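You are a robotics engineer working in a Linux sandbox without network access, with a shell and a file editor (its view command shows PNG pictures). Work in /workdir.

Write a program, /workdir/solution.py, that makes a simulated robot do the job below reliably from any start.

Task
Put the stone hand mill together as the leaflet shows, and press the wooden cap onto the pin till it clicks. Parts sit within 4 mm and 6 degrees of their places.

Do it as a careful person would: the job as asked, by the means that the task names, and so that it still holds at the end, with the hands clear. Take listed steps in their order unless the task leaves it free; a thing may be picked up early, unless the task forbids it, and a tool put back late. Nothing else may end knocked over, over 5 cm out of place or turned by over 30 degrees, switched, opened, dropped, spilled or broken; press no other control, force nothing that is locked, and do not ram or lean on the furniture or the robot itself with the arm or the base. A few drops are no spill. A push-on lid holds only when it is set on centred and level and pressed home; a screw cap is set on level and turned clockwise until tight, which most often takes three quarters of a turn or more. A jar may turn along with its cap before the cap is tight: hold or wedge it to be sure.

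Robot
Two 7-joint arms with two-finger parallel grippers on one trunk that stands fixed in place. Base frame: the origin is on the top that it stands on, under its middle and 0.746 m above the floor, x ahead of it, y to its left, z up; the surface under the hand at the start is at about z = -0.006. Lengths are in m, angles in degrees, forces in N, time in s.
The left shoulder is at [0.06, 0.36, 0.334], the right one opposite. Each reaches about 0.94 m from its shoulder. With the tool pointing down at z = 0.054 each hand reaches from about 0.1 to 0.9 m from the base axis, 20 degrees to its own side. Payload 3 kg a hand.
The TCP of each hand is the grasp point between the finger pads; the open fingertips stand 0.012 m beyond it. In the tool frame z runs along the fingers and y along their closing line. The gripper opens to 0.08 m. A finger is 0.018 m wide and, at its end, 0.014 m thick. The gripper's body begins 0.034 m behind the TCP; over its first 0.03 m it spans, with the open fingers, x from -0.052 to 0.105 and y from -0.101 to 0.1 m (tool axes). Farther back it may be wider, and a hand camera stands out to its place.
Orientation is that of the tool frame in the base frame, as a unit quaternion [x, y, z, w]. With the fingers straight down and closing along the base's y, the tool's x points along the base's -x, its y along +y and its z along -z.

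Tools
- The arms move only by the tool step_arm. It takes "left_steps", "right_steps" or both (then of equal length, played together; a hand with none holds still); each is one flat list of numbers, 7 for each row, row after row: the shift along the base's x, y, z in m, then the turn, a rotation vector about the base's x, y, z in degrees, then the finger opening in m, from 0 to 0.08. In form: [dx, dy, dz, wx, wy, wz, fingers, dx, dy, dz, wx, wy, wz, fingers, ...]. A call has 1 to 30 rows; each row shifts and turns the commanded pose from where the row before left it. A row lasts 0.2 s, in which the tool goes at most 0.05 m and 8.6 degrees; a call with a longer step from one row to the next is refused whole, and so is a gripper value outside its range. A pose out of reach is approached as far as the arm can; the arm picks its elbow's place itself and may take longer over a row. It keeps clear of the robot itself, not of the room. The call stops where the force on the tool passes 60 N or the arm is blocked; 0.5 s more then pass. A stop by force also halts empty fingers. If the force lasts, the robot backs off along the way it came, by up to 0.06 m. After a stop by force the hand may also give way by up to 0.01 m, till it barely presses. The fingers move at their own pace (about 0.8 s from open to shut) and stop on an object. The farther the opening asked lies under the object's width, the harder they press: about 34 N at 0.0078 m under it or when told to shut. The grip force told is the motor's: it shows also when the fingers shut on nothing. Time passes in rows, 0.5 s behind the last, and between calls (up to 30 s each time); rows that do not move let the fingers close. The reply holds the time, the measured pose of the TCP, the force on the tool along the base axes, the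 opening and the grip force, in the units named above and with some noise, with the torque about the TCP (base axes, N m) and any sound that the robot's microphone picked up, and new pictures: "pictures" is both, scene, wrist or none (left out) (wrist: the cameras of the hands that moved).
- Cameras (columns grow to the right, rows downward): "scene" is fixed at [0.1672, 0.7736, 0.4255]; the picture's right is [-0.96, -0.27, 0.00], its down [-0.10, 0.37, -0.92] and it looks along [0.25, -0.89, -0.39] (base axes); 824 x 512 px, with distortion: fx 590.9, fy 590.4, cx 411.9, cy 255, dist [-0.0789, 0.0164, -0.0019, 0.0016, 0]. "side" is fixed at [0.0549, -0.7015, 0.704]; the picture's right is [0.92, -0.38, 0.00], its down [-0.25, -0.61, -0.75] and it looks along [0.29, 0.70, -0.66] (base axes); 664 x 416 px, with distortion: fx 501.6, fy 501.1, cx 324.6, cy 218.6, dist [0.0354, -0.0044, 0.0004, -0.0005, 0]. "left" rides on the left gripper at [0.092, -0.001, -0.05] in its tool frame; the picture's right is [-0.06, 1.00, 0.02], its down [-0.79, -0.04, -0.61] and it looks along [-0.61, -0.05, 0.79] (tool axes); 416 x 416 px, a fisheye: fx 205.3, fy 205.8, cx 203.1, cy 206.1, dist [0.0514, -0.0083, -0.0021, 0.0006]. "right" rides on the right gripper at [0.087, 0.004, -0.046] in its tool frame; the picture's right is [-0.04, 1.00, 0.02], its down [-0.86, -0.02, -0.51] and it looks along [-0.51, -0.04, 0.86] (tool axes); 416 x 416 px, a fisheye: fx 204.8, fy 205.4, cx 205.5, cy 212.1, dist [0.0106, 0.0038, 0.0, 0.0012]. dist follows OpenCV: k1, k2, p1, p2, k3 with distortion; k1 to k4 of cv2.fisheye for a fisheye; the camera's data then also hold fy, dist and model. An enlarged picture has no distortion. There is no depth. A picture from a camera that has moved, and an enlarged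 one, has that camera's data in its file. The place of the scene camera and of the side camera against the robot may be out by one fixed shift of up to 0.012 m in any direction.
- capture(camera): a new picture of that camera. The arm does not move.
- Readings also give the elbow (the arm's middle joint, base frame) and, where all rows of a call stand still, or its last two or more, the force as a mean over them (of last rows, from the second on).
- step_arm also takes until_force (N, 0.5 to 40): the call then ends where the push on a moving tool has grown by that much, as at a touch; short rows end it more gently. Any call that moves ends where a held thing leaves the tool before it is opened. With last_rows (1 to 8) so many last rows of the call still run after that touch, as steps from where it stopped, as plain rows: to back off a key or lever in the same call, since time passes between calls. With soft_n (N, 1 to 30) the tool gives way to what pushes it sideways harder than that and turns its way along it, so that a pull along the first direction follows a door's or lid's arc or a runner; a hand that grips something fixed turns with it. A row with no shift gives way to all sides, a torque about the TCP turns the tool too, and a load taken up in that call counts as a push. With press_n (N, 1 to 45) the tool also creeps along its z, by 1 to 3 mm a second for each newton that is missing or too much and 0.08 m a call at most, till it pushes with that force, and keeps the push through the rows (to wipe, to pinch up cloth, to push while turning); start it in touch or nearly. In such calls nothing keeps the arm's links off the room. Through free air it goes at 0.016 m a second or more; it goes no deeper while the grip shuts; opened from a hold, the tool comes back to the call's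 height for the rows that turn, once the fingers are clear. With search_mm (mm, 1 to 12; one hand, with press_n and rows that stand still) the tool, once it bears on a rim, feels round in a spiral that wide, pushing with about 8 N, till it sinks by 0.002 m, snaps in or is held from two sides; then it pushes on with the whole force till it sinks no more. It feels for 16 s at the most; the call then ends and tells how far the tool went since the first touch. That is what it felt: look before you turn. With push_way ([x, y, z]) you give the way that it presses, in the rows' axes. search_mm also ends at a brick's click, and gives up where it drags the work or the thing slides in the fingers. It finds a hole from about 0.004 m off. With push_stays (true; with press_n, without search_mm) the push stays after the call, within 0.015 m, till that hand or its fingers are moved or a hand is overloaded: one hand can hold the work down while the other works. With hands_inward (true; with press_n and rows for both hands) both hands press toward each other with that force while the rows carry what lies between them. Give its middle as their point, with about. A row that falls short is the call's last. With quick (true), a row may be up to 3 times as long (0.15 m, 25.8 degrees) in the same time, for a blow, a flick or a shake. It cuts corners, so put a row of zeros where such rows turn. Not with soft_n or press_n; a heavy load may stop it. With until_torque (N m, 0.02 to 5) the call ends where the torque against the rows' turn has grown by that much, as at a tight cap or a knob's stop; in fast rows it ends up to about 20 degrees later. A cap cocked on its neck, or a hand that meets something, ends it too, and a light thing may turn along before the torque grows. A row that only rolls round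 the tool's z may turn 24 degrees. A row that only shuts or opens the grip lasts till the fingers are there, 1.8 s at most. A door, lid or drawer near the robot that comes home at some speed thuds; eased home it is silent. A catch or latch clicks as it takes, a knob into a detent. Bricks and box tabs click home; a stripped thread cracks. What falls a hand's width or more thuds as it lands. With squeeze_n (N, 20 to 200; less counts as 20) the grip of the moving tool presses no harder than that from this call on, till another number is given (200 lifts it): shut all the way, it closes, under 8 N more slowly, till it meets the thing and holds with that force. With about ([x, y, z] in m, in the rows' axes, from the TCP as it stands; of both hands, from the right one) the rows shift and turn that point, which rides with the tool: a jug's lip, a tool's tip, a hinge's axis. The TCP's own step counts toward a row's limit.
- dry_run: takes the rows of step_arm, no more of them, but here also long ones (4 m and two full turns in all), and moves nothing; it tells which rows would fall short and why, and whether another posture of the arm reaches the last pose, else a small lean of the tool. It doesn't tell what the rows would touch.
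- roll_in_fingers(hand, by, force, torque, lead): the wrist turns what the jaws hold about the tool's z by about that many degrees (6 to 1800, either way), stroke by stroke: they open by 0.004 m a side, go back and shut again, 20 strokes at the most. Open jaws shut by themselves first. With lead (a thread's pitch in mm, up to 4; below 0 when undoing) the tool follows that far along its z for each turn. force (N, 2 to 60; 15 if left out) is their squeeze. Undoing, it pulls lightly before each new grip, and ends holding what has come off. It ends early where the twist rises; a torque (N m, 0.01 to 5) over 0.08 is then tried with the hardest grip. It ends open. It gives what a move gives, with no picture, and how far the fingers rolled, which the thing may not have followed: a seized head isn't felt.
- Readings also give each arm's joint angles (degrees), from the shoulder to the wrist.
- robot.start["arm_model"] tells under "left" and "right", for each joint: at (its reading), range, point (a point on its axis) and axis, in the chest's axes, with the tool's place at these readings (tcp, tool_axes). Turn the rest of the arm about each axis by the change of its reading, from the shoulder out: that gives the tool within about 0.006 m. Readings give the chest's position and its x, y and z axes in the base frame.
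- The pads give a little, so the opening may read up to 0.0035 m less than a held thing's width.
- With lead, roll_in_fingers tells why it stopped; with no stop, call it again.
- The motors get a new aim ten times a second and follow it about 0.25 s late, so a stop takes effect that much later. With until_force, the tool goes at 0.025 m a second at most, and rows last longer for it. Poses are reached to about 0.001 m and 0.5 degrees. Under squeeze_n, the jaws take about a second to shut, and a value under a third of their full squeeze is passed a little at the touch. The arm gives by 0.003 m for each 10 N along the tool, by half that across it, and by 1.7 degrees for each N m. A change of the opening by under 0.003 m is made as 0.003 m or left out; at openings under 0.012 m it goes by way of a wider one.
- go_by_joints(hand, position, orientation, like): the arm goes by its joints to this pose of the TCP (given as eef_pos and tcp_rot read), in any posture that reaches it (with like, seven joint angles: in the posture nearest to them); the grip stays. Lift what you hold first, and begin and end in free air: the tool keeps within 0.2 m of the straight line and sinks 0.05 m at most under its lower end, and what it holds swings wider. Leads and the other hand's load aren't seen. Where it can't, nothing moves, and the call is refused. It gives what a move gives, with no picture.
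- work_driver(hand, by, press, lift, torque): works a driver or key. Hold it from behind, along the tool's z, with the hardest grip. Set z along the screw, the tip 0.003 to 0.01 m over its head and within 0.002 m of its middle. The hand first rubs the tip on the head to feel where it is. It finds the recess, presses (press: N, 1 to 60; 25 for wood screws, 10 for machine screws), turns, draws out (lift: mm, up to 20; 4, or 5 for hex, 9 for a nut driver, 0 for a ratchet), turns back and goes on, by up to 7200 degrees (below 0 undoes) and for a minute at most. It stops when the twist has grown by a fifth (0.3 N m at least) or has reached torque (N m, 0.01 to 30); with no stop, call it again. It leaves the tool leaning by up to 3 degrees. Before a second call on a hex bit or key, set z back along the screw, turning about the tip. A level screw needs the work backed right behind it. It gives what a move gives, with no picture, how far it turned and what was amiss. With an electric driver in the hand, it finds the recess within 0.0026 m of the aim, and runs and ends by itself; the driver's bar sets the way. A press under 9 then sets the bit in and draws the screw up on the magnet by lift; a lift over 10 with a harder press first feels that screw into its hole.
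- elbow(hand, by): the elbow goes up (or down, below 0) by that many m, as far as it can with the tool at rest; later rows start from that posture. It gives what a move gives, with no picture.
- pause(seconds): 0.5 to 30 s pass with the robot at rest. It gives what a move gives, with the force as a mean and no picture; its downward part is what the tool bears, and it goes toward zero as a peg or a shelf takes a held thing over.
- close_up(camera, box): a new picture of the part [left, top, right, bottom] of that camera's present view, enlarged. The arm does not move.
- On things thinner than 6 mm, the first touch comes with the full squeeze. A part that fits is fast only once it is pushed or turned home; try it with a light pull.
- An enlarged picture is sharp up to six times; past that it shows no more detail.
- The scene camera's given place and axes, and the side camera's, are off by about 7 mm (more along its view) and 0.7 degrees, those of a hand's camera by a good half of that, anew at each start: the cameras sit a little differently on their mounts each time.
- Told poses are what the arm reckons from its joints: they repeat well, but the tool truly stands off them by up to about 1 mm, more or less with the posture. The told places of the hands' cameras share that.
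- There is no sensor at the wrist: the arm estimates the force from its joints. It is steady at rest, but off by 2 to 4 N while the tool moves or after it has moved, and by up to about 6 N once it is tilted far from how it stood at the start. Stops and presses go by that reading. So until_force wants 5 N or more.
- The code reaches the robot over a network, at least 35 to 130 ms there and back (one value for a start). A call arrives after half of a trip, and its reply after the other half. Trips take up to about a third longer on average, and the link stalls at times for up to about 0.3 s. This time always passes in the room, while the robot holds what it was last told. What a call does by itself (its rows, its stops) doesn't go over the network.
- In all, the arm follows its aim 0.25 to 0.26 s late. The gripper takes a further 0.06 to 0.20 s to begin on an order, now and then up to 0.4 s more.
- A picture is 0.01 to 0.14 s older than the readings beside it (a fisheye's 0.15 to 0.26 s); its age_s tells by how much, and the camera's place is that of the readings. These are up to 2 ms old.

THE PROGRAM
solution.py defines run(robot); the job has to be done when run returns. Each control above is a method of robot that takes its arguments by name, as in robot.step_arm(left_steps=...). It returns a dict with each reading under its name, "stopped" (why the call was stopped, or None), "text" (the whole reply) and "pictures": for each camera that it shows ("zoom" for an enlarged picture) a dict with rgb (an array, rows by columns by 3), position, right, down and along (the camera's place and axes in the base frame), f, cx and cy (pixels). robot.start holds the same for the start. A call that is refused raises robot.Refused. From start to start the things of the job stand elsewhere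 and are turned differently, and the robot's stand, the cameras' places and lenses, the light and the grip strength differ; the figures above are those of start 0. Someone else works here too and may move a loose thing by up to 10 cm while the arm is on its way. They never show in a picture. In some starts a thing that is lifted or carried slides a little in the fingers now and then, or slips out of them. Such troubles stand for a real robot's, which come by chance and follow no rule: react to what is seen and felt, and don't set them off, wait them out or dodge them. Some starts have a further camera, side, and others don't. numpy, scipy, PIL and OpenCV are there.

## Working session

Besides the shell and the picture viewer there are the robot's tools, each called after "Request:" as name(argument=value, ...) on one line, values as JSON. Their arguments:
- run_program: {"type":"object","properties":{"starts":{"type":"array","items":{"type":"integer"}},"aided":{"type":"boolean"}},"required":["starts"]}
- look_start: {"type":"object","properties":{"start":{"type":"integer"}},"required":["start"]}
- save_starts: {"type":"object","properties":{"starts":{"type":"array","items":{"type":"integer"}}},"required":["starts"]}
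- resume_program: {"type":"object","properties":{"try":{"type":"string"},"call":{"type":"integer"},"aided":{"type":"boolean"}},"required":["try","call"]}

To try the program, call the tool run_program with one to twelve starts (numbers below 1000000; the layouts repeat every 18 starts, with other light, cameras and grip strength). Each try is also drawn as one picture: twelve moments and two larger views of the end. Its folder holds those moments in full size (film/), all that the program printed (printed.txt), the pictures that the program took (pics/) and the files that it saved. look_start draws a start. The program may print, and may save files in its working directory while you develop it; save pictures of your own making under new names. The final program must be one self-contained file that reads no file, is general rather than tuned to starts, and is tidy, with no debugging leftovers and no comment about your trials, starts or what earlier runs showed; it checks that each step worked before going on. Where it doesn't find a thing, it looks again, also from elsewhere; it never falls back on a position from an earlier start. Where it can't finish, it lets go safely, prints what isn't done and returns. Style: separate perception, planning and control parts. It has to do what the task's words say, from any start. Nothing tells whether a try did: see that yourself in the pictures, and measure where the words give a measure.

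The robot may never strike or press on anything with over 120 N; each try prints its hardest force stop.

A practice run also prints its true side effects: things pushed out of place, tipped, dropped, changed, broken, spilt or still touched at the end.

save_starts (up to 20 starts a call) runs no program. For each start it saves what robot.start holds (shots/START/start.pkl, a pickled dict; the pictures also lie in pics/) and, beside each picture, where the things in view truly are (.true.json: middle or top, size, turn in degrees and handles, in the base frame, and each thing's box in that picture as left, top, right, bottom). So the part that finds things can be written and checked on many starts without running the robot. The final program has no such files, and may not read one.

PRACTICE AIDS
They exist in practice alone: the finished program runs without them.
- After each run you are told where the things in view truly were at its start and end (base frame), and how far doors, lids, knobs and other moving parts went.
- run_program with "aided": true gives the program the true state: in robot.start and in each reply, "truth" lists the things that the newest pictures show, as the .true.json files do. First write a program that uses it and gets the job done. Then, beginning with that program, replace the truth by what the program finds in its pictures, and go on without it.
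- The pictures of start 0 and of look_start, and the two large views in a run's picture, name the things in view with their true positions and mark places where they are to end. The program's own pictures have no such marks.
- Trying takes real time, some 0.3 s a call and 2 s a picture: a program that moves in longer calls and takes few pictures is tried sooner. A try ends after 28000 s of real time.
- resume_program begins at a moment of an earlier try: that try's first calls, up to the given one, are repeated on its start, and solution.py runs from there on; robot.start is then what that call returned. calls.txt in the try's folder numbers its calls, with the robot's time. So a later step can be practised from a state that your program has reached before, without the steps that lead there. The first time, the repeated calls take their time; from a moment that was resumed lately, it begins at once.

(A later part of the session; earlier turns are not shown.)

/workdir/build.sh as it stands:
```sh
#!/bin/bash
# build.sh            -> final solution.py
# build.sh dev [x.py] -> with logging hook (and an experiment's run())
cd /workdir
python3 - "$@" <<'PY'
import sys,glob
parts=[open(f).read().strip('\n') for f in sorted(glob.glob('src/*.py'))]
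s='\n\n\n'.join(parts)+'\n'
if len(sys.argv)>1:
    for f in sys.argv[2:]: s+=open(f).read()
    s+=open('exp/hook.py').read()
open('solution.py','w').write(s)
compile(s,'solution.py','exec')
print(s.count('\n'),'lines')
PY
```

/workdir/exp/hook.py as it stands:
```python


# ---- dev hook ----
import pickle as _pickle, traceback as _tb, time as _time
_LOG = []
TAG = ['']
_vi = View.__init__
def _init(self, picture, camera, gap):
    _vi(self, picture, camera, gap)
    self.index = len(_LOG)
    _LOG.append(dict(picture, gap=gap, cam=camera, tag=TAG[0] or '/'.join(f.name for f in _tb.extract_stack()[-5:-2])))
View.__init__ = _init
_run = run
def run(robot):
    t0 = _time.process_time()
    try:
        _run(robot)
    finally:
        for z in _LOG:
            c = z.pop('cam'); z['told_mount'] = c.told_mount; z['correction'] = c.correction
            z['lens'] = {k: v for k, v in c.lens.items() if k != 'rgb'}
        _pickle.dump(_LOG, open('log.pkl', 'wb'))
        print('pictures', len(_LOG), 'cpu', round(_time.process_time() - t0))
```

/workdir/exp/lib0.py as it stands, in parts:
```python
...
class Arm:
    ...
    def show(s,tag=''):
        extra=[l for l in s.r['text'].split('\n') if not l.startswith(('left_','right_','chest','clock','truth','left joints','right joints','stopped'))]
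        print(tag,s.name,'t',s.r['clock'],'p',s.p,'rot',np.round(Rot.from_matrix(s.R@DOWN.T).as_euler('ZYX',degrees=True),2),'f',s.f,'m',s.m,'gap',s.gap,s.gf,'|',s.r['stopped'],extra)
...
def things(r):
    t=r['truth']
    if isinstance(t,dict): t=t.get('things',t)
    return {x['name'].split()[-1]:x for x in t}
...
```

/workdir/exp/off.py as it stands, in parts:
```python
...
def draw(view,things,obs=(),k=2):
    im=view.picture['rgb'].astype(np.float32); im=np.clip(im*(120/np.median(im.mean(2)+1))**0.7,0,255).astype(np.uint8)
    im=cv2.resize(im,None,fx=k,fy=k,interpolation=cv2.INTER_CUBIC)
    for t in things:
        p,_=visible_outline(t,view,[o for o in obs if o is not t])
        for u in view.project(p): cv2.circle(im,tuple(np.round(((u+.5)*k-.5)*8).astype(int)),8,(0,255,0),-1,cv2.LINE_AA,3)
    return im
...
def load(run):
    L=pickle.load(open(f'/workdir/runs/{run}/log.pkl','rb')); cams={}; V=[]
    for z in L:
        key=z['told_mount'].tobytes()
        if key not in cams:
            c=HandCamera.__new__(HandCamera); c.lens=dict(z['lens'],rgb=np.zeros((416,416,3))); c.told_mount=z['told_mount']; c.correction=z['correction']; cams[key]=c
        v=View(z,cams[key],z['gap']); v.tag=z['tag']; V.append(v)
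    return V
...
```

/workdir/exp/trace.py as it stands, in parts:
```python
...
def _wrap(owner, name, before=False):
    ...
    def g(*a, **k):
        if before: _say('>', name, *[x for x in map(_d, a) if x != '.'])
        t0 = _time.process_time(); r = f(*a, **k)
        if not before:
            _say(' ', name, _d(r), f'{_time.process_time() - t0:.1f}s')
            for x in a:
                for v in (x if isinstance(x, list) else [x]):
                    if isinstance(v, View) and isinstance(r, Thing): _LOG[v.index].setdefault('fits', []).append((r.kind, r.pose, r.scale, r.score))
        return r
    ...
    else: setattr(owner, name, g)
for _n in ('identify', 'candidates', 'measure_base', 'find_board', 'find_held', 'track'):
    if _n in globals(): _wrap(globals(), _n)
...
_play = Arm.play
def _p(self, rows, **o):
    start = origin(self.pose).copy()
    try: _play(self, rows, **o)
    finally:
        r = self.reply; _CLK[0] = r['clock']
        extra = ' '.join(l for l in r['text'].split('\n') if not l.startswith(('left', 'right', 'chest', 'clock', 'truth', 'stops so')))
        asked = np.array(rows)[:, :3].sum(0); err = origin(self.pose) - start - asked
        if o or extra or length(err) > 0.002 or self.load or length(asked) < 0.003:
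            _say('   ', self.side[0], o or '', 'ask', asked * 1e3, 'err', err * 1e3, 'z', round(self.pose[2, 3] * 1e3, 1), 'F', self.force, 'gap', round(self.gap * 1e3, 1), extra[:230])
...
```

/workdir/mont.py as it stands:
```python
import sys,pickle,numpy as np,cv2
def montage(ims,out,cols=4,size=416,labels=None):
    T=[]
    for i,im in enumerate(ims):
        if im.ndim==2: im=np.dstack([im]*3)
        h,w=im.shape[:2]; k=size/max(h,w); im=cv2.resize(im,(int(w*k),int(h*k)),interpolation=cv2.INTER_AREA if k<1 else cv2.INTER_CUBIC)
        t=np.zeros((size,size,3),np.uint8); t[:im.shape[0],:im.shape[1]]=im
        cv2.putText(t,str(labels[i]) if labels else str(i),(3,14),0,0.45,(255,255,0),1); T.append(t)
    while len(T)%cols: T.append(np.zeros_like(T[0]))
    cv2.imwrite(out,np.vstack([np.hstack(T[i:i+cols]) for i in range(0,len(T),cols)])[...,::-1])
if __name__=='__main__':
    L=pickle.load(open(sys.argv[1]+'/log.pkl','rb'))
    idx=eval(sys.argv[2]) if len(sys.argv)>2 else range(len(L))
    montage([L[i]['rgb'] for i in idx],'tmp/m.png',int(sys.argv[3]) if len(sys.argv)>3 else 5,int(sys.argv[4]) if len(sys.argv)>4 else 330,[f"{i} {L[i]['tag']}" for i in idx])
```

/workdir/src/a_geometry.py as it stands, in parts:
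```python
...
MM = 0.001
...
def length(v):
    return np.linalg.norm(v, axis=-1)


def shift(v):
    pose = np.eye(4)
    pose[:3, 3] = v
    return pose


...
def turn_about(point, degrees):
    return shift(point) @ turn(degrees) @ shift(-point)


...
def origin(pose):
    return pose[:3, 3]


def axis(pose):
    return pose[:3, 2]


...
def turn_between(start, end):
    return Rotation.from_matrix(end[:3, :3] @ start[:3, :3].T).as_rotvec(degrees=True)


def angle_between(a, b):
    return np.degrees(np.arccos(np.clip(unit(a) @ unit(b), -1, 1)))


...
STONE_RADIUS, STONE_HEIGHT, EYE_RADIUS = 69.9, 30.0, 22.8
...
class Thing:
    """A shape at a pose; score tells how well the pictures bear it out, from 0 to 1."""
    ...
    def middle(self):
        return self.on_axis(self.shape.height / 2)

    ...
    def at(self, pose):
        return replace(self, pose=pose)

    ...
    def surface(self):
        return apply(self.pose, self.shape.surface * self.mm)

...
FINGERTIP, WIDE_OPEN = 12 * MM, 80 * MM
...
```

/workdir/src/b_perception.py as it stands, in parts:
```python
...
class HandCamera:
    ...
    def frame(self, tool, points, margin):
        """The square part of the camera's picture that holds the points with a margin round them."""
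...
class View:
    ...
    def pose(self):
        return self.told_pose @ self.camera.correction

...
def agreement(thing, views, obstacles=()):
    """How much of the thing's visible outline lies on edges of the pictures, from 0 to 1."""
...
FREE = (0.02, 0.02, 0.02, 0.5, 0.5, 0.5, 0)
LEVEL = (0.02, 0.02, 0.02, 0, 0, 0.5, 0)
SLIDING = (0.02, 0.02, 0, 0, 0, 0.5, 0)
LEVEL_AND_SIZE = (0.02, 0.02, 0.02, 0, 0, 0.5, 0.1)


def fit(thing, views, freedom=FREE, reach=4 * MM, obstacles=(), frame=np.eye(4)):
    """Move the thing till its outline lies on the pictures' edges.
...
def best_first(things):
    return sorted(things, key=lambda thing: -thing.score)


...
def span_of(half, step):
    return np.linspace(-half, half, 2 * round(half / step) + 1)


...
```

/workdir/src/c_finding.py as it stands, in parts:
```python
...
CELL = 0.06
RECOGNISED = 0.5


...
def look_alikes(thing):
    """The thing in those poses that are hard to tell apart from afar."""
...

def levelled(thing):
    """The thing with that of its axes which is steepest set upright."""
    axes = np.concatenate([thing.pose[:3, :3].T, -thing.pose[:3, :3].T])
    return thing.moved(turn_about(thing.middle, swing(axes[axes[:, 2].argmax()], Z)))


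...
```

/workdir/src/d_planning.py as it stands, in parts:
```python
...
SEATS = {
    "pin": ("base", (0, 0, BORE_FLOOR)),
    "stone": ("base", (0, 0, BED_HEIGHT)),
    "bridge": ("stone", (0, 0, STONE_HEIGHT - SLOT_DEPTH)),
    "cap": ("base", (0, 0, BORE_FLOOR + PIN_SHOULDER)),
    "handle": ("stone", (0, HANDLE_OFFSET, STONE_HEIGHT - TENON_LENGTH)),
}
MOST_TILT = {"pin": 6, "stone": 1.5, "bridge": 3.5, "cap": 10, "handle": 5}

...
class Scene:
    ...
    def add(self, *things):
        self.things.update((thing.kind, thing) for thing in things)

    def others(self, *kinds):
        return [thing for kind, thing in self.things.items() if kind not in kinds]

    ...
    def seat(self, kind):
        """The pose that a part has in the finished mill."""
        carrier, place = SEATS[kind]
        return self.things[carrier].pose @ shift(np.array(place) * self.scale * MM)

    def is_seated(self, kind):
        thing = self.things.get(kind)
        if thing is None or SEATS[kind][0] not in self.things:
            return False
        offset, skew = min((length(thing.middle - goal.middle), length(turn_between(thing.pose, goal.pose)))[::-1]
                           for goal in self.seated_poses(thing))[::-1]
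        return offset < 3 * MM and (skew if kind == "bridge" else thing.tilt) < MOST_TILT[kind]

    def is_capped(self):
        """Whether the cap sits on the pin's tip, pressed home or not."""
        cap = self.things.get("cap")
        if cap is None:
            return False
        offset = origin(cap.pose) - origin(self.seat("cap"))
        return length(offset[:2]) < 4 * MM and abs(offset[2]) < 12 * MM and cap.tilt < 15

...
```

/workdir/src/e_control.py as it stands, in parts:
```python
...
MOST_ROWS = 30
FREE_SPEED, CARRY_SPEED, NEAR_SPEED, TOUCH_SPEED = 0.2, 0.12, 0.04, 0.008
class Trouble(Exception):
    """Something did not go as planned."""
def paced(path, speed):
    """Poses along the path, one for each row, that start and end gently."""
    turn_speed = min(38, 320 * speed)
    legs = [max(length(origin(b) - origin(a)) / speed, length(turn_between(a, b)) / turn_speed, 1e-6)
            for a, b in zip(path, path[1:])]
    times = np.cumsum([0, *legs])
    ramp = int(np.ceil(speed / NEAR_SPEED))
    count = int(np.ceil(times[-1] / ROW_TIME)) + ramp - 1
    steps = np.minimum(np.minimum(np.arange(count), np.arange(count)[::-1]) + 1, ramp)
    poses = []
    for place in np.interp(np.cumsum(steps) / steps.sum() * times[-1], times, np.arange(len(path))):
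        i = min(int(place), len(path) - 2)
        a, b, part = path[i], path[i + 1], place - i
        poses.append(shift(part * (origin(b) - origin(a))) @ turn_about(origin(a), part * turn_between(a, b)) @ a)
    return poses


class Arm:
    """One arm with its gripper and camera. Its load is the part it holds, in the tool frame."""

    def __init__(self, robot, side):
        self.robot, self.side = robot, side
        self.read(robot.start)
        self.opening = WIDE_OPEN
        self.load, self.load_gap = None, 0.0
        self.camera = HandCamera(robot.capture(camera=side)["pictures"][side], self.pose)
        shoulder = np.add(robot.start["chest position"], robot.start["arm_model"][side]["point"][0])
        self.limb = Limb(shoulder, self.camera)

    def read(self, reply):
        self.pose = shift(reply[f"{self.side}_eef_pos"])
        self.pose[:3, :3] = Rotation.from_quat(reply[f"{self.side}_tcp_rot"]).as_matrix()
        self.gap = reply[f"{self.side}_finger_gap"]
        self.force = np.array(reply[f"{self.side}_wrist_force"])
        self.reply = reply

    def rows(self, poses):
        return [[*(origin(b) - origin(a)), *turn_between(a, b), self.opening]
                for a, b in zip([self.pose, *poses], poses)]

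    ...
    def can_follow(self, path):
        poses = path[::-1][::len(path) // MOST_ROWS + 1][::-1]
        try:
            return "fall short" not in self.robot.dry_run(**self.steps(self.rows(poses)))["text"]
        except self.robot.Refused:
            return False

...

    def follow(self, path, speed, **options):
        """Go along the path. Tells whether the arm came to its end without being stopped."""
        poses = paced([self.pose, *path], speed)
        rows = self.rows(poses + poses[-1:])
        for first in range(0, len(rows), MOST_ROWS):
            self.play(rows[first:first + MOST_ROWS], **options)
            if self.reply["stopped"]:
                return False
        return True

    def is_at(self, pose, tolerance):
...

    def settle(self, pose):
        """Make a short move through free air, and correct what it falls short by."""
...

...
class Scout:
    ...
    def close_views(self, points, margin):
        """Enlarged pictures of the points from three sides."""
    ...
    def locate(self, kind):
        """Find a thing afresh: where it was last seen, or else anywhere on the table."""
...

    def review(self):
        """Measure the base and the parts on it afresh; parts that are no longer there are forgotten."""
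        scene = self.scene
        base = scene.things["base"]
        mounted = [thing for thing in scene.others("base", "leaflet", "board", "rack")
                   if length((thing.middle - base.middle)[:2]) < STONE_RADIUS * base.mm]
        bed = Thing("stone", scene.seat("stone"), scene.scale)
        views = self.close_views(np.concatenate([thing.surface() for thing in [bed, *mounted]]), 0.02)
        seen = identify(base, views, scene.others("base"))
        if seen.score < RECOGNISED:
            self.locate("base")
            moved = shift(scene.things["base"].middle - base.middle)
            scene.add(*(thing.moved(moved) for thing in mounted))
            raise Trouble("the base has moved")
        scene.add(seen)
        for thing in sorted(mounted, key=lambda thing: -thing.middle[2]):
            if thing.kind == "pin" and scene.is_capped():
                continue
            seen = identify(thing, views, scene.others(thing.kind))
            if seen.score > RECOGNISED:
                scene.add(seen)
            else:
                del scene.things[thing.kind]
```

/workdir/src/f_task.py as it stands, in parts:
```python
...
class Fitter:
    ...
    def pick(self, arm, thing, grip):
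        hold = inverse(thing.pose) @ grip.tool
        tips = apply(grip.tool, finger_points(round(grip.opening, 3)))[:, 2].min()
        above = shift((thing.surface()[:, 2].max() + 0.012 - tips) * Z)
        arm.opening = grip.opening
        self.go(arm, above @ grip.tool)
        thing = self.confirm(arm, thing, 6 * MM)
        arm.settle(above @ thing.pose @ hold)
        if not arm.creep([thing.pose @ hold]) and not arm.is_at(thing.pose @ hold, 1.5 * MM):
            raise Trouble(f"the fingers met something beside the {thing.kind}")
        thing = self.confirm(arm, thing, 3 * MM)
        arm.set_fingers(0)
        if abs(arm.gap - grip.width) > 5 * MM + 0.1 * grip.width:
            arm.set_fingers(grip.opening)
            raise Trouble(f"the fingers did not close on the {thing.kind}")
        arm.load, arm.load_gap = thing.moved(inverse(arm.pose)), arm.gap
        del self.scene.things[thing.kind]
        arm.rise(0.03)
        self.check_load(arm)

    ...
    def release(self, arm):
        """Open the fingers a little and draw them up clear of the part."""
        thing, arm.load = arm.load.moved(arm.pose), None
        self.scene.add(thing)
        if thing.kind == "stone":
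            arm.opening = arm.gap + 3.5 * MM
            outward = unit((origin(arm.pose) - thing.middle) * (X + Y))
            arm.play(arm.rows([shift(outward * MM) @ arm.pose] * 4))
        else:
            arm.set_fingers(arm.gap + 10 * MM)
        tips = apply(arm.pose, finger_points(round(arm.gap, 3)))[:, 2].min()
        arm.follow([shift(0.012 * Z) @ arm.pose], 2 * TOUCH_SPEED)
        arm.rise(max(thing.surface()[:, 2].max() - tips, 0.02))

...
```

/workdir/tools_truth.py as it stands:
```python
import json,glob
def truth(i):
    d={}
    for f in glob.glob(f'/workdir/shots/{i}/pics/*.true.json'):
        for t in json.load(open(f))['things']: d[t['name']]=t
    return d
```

View /workdir/tmp/m.png

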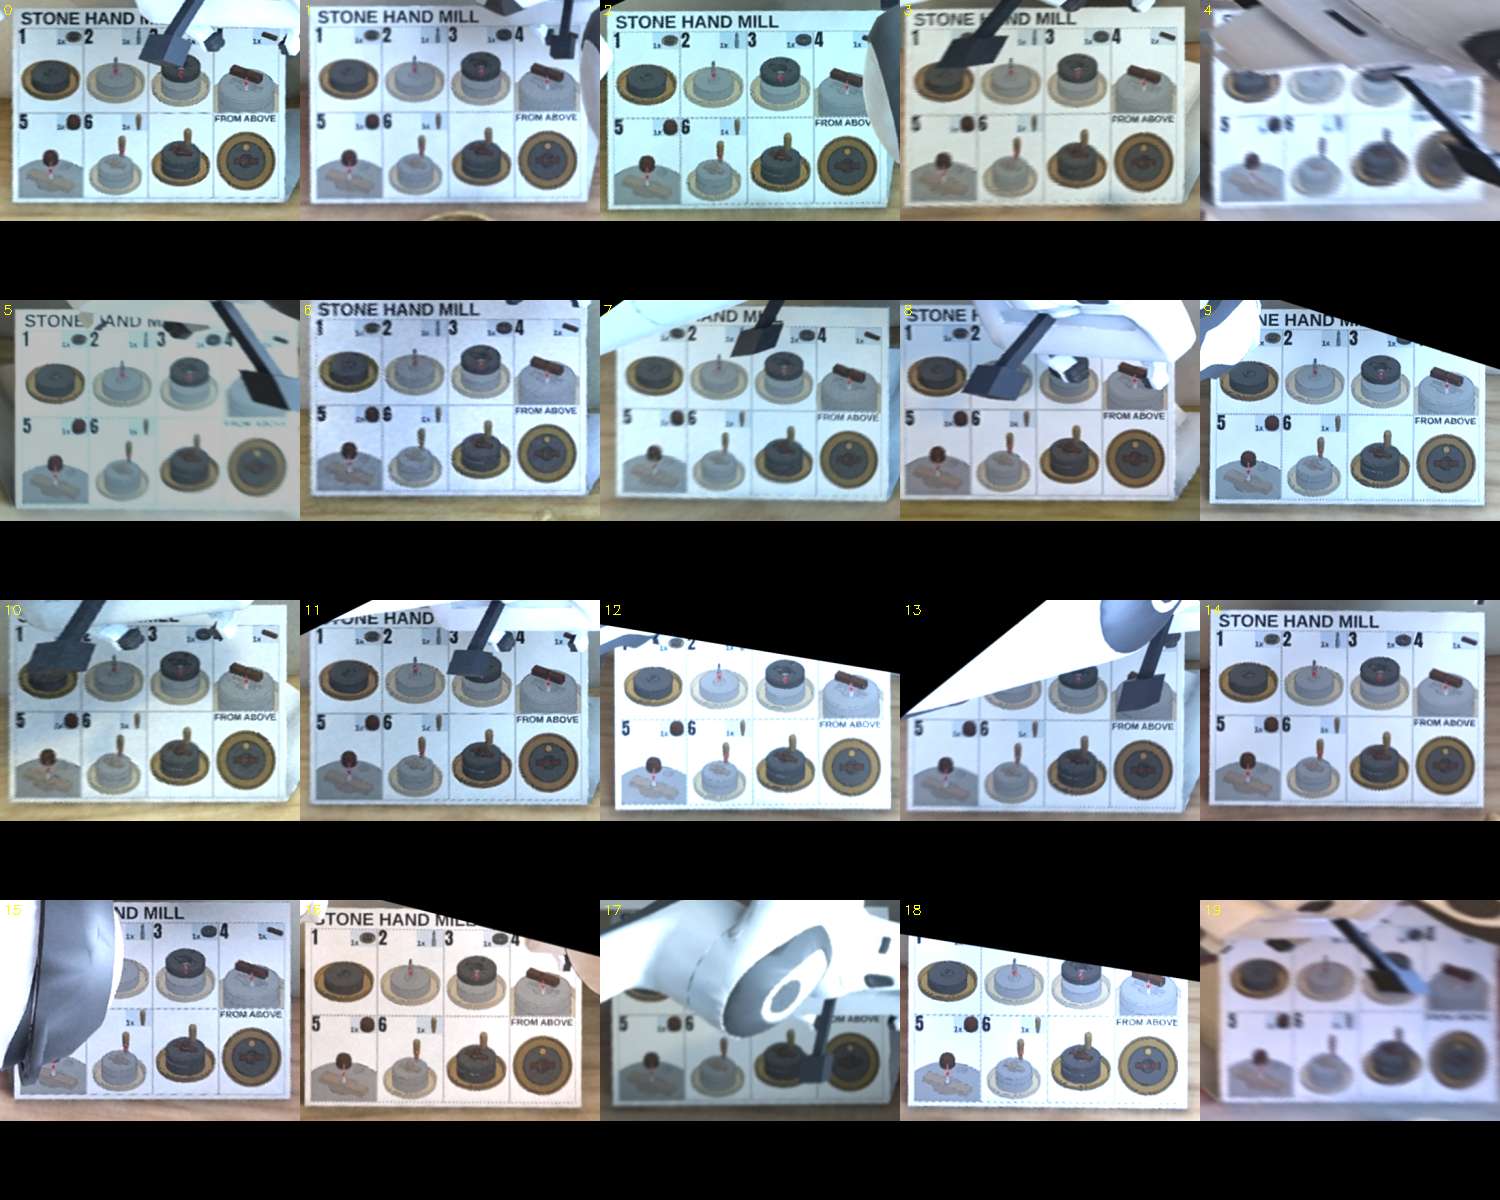

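```bash
cd /workdir && python3 -c "
from tools_truth import truth
for n in range(18):
    T=truth(n); print(n,{k.split()[-1]:round(v['yaw']) for k,v in T.items()})
print(truth(0)['stone mill base'])
"; cat shots/0/pics/*side.true.json | python3 -c "import json,sys; d=json.load(sys.stdin); print({k:v for k,v in d.items() if k!='things'})"; python3 mont.py runs/013_start18 "[2,3,4,5,44,46,47,48]" 4 400
```

```text
0 {'base': -85, 'pin': 139, 'millstone': 143, 'bridge': -65, 'handle': 145, 'cap': -35, 'leaflet': -86, 'board': -92}
1 {'base': -105, 'pin': -15, 'millstone': -6, 'bridge': -144, 'handle': -156, 'cap': -56, 'leaflet': -91, 'board': -87}
2 {'base': -93, 'pin': 14, 'millstone': 26, 'bridge': -3, 'handle': 152, 'cap': -154, 'leaflet': -97, 'board': -85}
3 {'base': -81, 'pin': 23, 'millstone': -88, 'bridge': 130, 'handle': -150, 'cap': -78, 'leaflet': -90, 'board': -89}
4 {'base': -84, 'pin': -134, 'millstone': 72, 'bridge': 141, 'handle': -64, 'cap': 93, 'leaflet': -92, 'board': -108}
5 {'base': -98, 'pin': 146, 'millstone': 150, 'bridge': -93, 'handle': 100, 'cap': -66, 'leaflet': -83, 'board': -69}
6 {'base': -92, 'pin': -72, 'millstone': 127, 'bridge': 95, 'handle': -9, 'cap': -156, 'leaflet': -85, 'board': -85}
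7 {'base': -112, 'pin': 31, 'millstone': -180, 'bridge': 98, 'handle': 32, 'cap': 7, 'leaflet': -96, 'board': -99}
8 {'base': -94, 'pin': 27, 'millstone': 104, 'bridge': 170, 'handle': 58, 'cap': 167, 'leaflet': -84, 'board': -86}
9 {'base': -79, 'pin': 170, 'millstone': 149, 'bridge': -167, 'handle': -43, 'cap': -162, 'leaflet': -91, 'board': -111}
10 {'base': -93, 'pin': 126, 'millstone': -26, 'bridge': -32, 'handle': 81, 'cap': -103, 'leaflet': -100, 'board': -95}
11 {'base': -90, 'pin': -62, 'millstone': -49, 'bridge': -91, 'handle': 125, 'cap': 81, 'leaflet': -90, 'board': -74}
12 {'base': -94, 'pin': -109, 'millstone': -42, 'bridge': 90, 'handle': 168, 'cap': 65, 'leaflet': -79, 'board': -103}
13 {'base': -106, 'pin': 146, 'millstone': -105, 'bridge': 65, 'handle': -1, 'cap': 106, 'leaflet': -96, 'board': -101}
14 {'base': -97, 'pin': -122, 'millstone': -62, 'bridge': 36, 'handle': -137, 'cap': -100, 'leaflet': -89, 'board': -85}
15 {'base': -92, 'pin': -104, 'millstone': 29, 'bridge': -71, 'handle': -165, 'cap': -145, 'leaflet': -84, 'board': -82}
16 {'base': -85, 'pin': 159, 'millstone': 138, 'bridge': 127, 'handle': -118, 'cap': -179, 'leaflet': -87, 'board': -80}
17 {'base': -115, 'pin': -67, 'millstone': -155, 'bridge': 137, 'handle': -32, 'cap': -45, 'leaflet': -90, 'board': -97}
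{'name': 'stone mill base', 'centre': [0.261, -0.005, 0.023], 'size': [0.206, 0.206, 0.057], 'yaw': -85.0, 'tilt': 0, 'foot_top_z': [-0.006, 0.051], 'box': [8, -37, 167, 70]}
{'time_s': 0.0}
```

View /workdir/tmp/m.png

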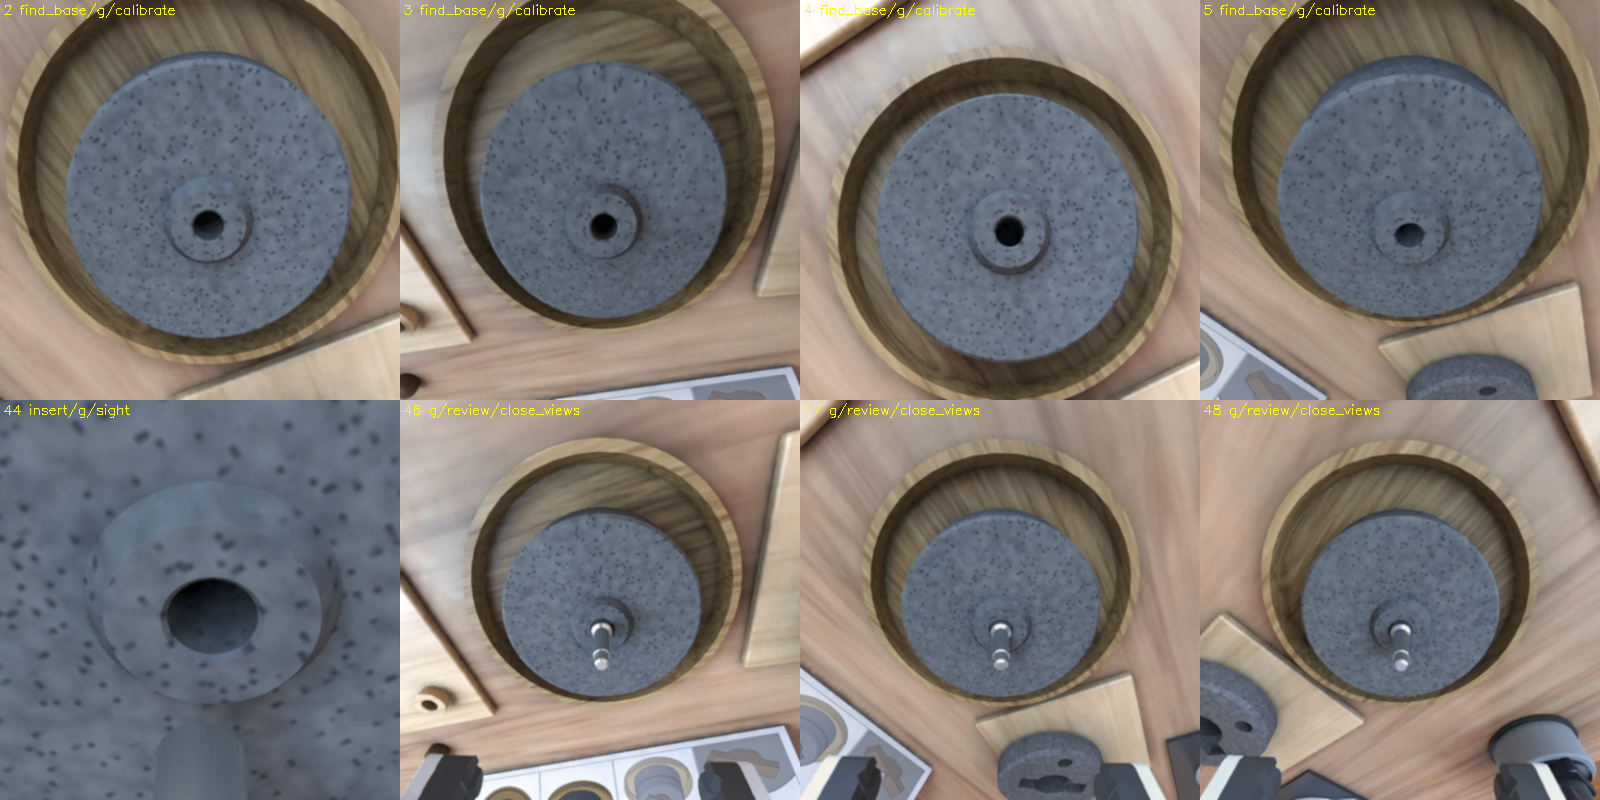

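```bash
cd /workdir && cat > exp/show.py <<'EOF'
# python3 exp/show.py RUN "[idx]" [cols size]  -> tmp/m.png with the fits drawn
exec(open('exp/off.py').read())
V=load(sys.argv[1]); idx=list(eval(sys.argv[2])); ims=[];lab=[]
for i in idx:
    F=[Thing(*f) for f in V[i].picture.get('fits',[])]
    ims.append(draw(V[i],F,F)); lab.append(f"{i} "+' '.join(f'{t.kind[:4]}{t.score:.2f}/{agreement(t,[V[i]],[o for o in F if o is not t]):.2f}' for t in F))
montage(ims,'tmp/m.png',int(sys.argv[3]) if len(sys.argv)>3 else 3,int(sys.argv[4]) if len(sys.argv)>4 else 500,lab)
EOF
python3 exp/show.py 013_start18 "[38,39,40,71,72,73]"
```

```text
(no output)
```

View /workdir/tmp/m.png

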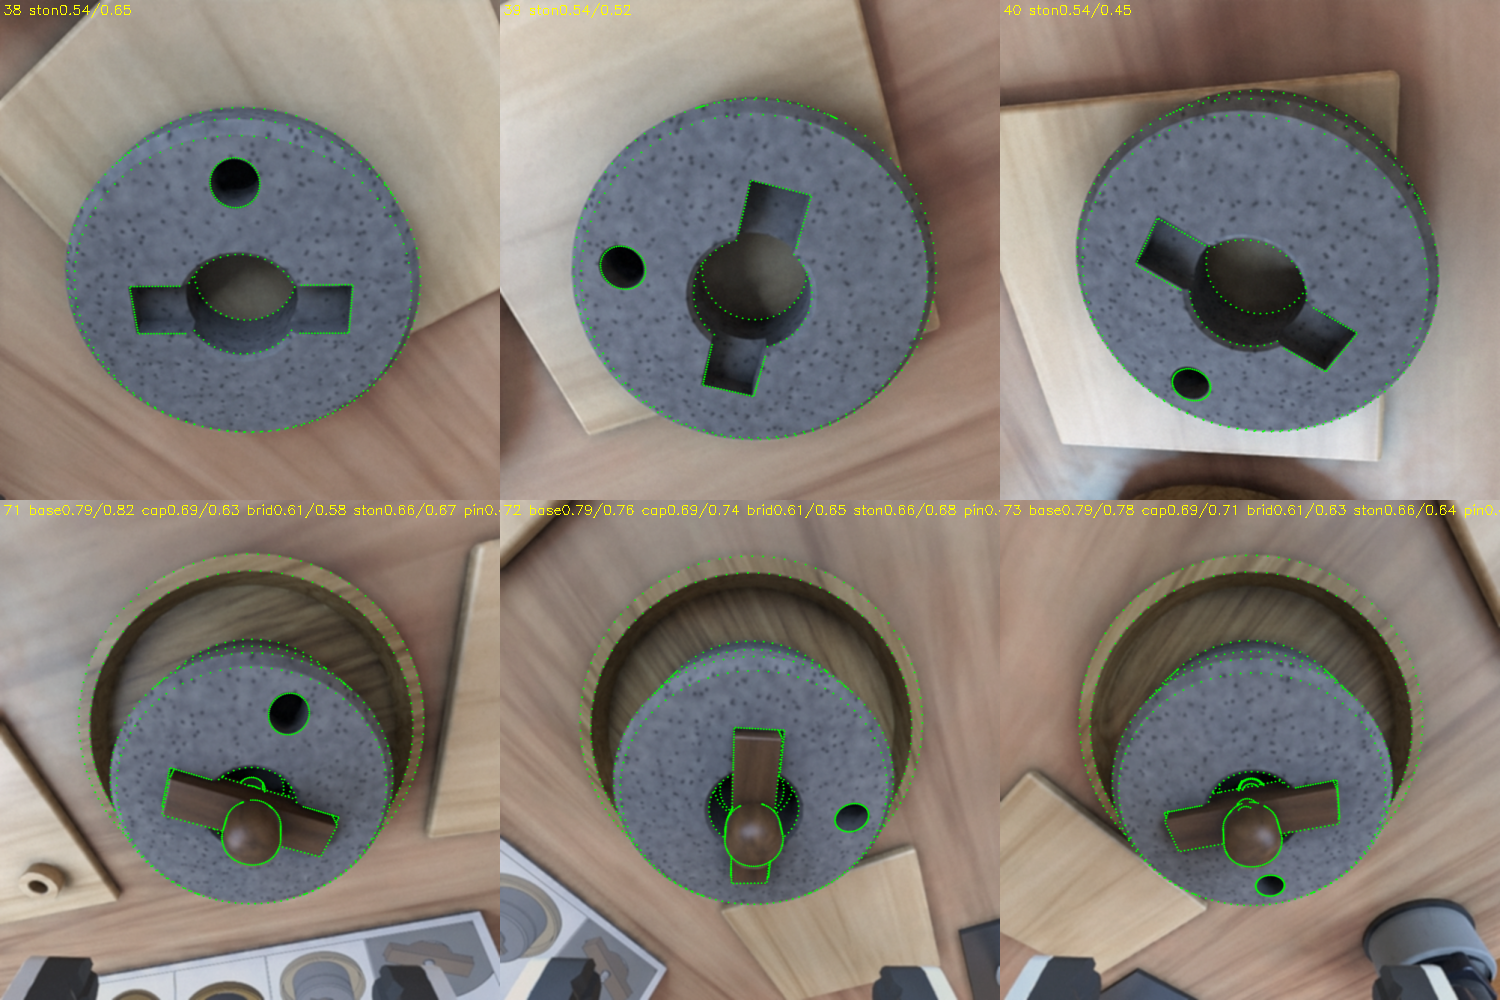

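```bash
cd /workdir && cat > ed.py <<'EOF'
"""tiny edit helpers for dev"""
import re,glob
def _f(k): return glob.glob(f'/workdir/src/{k}_*.py')[0] if len(k)==1 else k
def sub(k,a,b,n=1):
    f=_f(k); s=open(f).read(); assert s.count(a)>=1 and (n==0 or s.count(a)==n),(s.count(a),a); open(f,'w').write(s.replace(a,b))
def redef(k,name,new):
    """replace a def/class (with its decorators) by new text; '' deletes"""
    f=_f(k); L=open(f).read().split('\n')
    hits=[i for i,l in enumerate(L) if re.match(rf'\s*(def|class) {name}\b',l)]; assert len(hits)==1,(name,hits)
    i=hits[0]; ind=len(L[i])-len(L[i].lstrip()); j=i+1
    while j<len(L) and (not L[j].strip() or len(L[j])-len(L[j].lstrip())>ind): j+=1
    if new:
        while not L[j-1].strip(): j-=1
    while L[i-1].strip().startswith('@'): i-=1
    L[i:j]=new.strip('\n').split('\n') if new else []
    open(f,'w').write('\n'.join(L))
EOF
git init -q . 2>/dev/null; printf 'runs/\nshots/\ntmp/\npics/\nstart0/\n__pycache__/\n' > .gitignore; git add -A >/dev/null 2>&1; git -c user.name=a -c user.email=a@b commit -qm draft
python3 - <<'EOF'
from ed import *
redef('c','levelled','')
redef('c','identify','''
def refine(guess, views, obstacles):
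    """The exact pose of a thing that lies within a centimetre of the guess, from close views."""
    freedom = SLIDING if guess.kind == "base" else FREE
    rough = fit(guess, views, freedom, 6 * MM, obstacles)
    starts = [guess, *(rough.moved(shift(step * axis(rough.pose))) for step in span_of(freedom[2] / 2, 5 * MM))]
    best = best_first([fit(start, views, freedom, 3 * MM, obstacles) for start in starts])[0]
    scores = [fit(best, [view], ARM_SLACK, 1.5 * MM, obstacles).score for view in views]
    return replace(best, score=sum(scores) / max(np.count_nonzero(scores), 2))


def identify(guess, views, obstacles):
    """The same for a thing that may also lie another way round."""
    return best_first([refine(thing, views, obstacles) for thing in look_alikes(guess)])[0]
''')
sub('b','LEVEL = (0.02, 0.02, 0.02, 0, 0, 0.5, 0)\n','')
sub('b','LEVEL_AND_SIZE = (0.02, 0.02, 0.02, 0, 0, 0.5, 0.1)\n','LEVEL_AND_SIZE = (0.02, 0.02, 0.02, 0, 0, 0.5, 0.1)\nARM_SLACK = (0.3 * MM, 0.3 * MM, 0.3 * MM, 0, 0, 0, 0)\n')
sub('c','RECOGNISED = 0.5\n','RECOGNISED, STILL_THERE = 0.55, 0.42\n')
redef('d','is_seated','''
    def is_seated(self, kind):
        if kind not in self.things or SEATS[kind][0] not in self.things:
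            return False
        thing = self.things[kind]
        goal = thing.at(self.seat(kind))
        skew = thing.tilt
        if kind == "bridge":
            skew = min(angle_between(sign * thing.pose[:3, 0], goal.pose[:3, 0]) for sign in (1, -1))
        return length(thing.middle - goal.middle) < 3 * MM and skew < MOST_SKEW[kind]
''')
sub('d','MOST_TILT = {"pin": 6, "stone": 1.5, "bridge": 3.5, "cap": 10, "handle": 5}','MOST_SKEW = {"pin": 6, "stone": 1.5, "bridge": 4, "cap": 10, "handle": 5}')

sub('e','''    """One arm with its gripper and camera. Its load is the part it holds, in the tool frame."""
''','''    """One arm with its gripper and camera.

    pose is measured, command is the pose that it hunts round; load is the held part, in the tool frame."""
''')
sub('e','''        self.read(robot.start)
        self.opening = WIDE_OPEN
''','''        self.clicks = 0
        self.read(robot.start)
        self.command, self.opening = self.pose, WIDE_OPEN
''')
sub('e','''for a, b in zip([self.pose, *poses], poses)]''','''for a, b in zip([self.command, *poses], poses)]''')
redef('e','play','''
    def play(self, poses, **options):
        self.read(self.robot.step_arm(**self.steps(poses), **options))
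        self.clicks += "click" in self.reply["text"]
        on_course = not self.reply["stopped"] and "press_n" not in options and self.is_at(poses[-1], 2 * MM)
        self.command = blend(poses[-1], self.pose, 0.35) if on_course else self.pose
        if self.load and self.gap < self.load_gap / 2:
            kind, self.load = self.load.kind, None
            raise Trouble(f"the {kind} slipped out of the fingers")
''')
redef('e','rows','')
redef('e','steps','''
    def steps(self, poses):
        return {f"{self.side}_steps": [float(value) for a, b in zip([self.command, *poses], poses)
                                       for value in (*(origin(b) - origin(a)), *turn_between(a, b), self.opening)]}
''')
sub('e','self.steps(self.rows(poses))','self.steps(poses)')
redef('e','follow','''
    def follow(self, path, speed, **options):
        """Go along the path. Tells whether the arm came to its end without being stopped."""
        poses = paced([self.command, *path], speed)
        for first in range(0, len(poses), MOST_ROWS):
            self.play(poses[first:first + MOST_ROWS], **options)
            if self.reply["stopped"]:
                return False
        return True
''')
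redef('e','settle','''
    def glide(self, pose):
        """Make a short move through free air."""
        if not self.follow([pose], NEAR_SPEED):
            raise Trouble(f"the {self.side} arm was stopped")
''')
redef('e','rise','''
    def rise(self, height, speed=NEAR_SPEED):
        self.follow([shift(height * Z) @ self.command], speed)
''')
redef('e','stay','''
    def stay(self, rows, **options):
        self.play([self.command] * rows, **options)
''')
sub('e','''        a, b, part = path[i], path[i + 1], place - i
        poses.append(shift(part * (origin(b) - origin(a))) @ turn_about(origin(a), part * turn_between(a, b)) @ a)
''','''        poses.append(blend(path[i], path[i + 1], place - i))
''')
sub('a','''def angle_between(a, b):''','''def blend(start, end, part):
    """The pose that lies this part of the way from start to end."""
    turned = turn_about(origin(start), part * turn_between(start, end)) @ start
    return shift(part * (origin(end) - origin(start))) @ turned


def angle_between(a, b):''')
redef('e','review','''
    def review(self):
        """Measure the base and the parts on it afresh; parts that are no longer there are forgotten."""
        scene = self.scene
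        base = scene.things["base"]
        mounted = [thing for thing in scene.others("base", "leaflet", "board", "rack")
                   if length((thing.middle - base.middle)[:2]) < STONE_RADIUS * base.mm]
        bed = Thing("stone", scene.seat("stone"), scene.scale)
        views = self.close_views(np.concatenate([thing.surface() for thing in [bed, *mounted]]), 0.02)
        seen = refine(base, views, scene.others("base"))
        if seen.score < RECOGNISED:
            self.locate("base")
            moved = shift(scene.things["base"].middle - base.middle)
            scene.add(*(thing.moved(moved) for thing in mounted))
            raise Trouble("the base has moved")
        scene.add(seen)
        for thing in sorted(mounted, key=lambda thing: -thing.middle[2]):
            if thing.kind == "pin" and scene.is_capped():
                continue
            seen = refine(thing, views, scene.others(thing.kind))
            if seen.score > (STILL_THERE if length(seen.middle - thing.middle) < 2 * MM else RECOGNISED):
                scene.add(seen)
            else:
                del scene.things[thing.kind]
''')
sub('f','arm.settle(','arm.glide(',0)
sub('f','arm.play(arm.rows([shift(outward * MM) @ arm.pose] * 4))','arm.play([shift(outward * MM) @ arm.command] * 4)')
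sub('f','arm.follow([shift(0.012 * Z) @ arm.pose], 2 * TOUCH_SPEED)','arm.rise(0.012, 2 * TOUCH_SPEED)')
sub('exp/trace.py','''def _p(self, rows, **o):
    start = origin(self.pose).copy()
    try: _play(self, rows, **o)''','''def _p(self, rows, **o):
    start = origin(self.command).copy()
    try: _play(self, rows, **o)''')
sub('exp/trace.py','asked = np.array(rows)[:, :3].sum(0)','asked = origin(rows[-1]) - start')
sub('exp/trace.py',"for _n in ('identify',","for _n in ('identify', 'refine',")
sub('exp/trace.py',"        if not before:\n","        if not before and not any(fr.name == 'identify' for fr in _tb.extract_stack()):\n")
EOF
./build.sh dev exp/trace.py
```

```text
1718 lines
bash: git: command not found
```

Request:
run_program(starts=[18,19,20])

```text
start 18: the program ran to its end; ended at 526 s after 351 calls; force stops 0; side effects: none; picture: runs/015_start18/film.png
truly, at the start (base frame, m): stone mill base middle [0.261, -0.005, 0.023], turned -85.0 degrees; steel pivot pin middle [0.331, -0.197, 0.036], turned 139.0 degrees; upper millstone middle [0.307, 0.229, 0.019], turned 143.0 degrees; wooden bridge middle [0.407, -0.369, 0.003], turned -65.0 degrees; wooden mill handle middle [0.267, -0.362, 0.039], turned 145.0 degrees; wooden pin cap middle [0.423, -0.252, 0.005], turned -35.0 degrees; hand mill leaflet middle [0.569, -0.028, 0.127], turned -86.0 degrees; beech socket board middle [0.289, -0.243, 0.006], turned -87.0 degrees
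truly, at the end (base frame, m): stone mill base middle [0.264, -0.005, 0.023], turned -85.0 degrees; steel pivot pin middle [0.263, -0.005, 0.06], turned 165.0 degrees; upper millstone middle [0.263, -0.005, 0.06], turned 60.0 degrees; wooden bridge middle [0.263, -0.006, 0.074], turned 60.0 degrees; wooden mill handle middle [0.22, 0.019, 0.098], turned -129.0 degrees; wooden pin cap middle [0.263, -0.005, 0.094], turned 13.0 degrees
pictures 91 cpu 121

start 19: the program ran to its end; ended at 390 s after 252 calls; force stops 0; side effects: mill parts board is still touched; mill parts board was pushed out of place; picture: runs/015_start19/film.png
truly, at the start (base frame, m): stone mill base middle [0.354, 0.097, 0.028], turned -105.0 degrees; steel pivot pin middle [0.352, -0.1, 0.042], turned -15.0 degrees; upper millstone middle [0.339, 0.367, 0.025], turned -6.0 degrees; wooden bridge middle [0.427, -0.207, 0.014], turned -144.0 degrees; wooden mill handle middle [0.25, -0.26, 0.045], turned -156.0 degrees; wooden pin cap middle [0.191, -0.253, 0.01], turned -56.0 degrees; hand mill leaflet middle [0.584, 0.128, 0.132], turned -91.0 degrees; square beech board middle [0.328, 0.329, 0.005], turned -87.0 degrees; beech socket board middle [0.306, -0.143, 0.011], turned -92.0 degrees
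truly, at the end (base frame, m): stone mill base middle [0.354, 0.097, 0.028], turned -105.0 degrees; steel pivot pin middle [0.354, 0.097, 0.066], turned 2.0 degrees; upper millstone middle [0.354, 0.099, 0.066], turned -30.0 degrees; wooden bridge middle [0.354, 0.098, 0.08], turned 150.0 degrees; wooden mill handle middle [0.25, -0.26, 0.045], turned -156.0 degrees; wooden pin cap middle [0.191, -0.253, 0.01], turned -56.0 degrees; beech socket board middle [0.371, 0.154, 0.099], turned -177.0 degrees; hand mill leaflet middle [0.584, 0.128, 0.132], turned -91.0 degrees; square beech board middle [0.328, 0.329, 0.005], turned -87.0 degrees
the left arm cannot get to its work
pictures 70 cpu 86

start 20: the program ran to its end; ended at 242 s after 165 calls; force stops 0; side effects: mill pin is still touched; picture: runs/015_start20/film.png
truly, at the start (base frame, m): stone mill base middle [0.313, 0.055, 0.024], turned -93.0 degrees; steel pivot pin middle [0.342, -0.153, 0.038], turned 14.0 degrees; upper millstone middle [0.347, 0.384, 0.018], turned 26.0 degrees; wooden bridge middle [0.218, -0.122, 0.013], turned -3.0 degrees; wooden mill handle middle [0.295, -0.314, 0.042], turned 152.0 degrees; wooden pin cap middle [0.18, -0.175, 0.004], turned -154.0 degrees; hand mill leaflet middle [0.558, 0.044, 0.125], turned -97.0 degrees; beech socket board middle [0.304, -0.178, 0.005], turned -85.0 degrees; square beech board middle [0.334, 0.328, -0.003], turned -87.0 degrees
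truly, at the end (base frame, m): stone mill base middle [0.313, 0.055, 0.024], turned -93.0 degrees; steel pivot pin middle [0.315, 0.057, 0.095], turned 10.0 degrees; upper millstone middle [0.347, 0.384, 0.018], turned 26.0 degrees; wooden bridge middle [0.218, -0.122, 0.013], turned -3.0 degrees; wooden mill handle middle [0.295, -0.314, 0.042], turned 152.0 degrees; wooden pin cap middle [0.18, -0.175, 0.004], turned -154.0 degrees; hand mill leaflet middle [0.558, 0.044, 0.125], turned -97.0 degrees; beech socket board middle [0.304, -0.178, 0.005], turned -85.0 degrees; square beech board middle [0.334, 0.328, -0.003], turned -87.0 degrees
the pin does not go into its place
pictures 50 cpu 71
```

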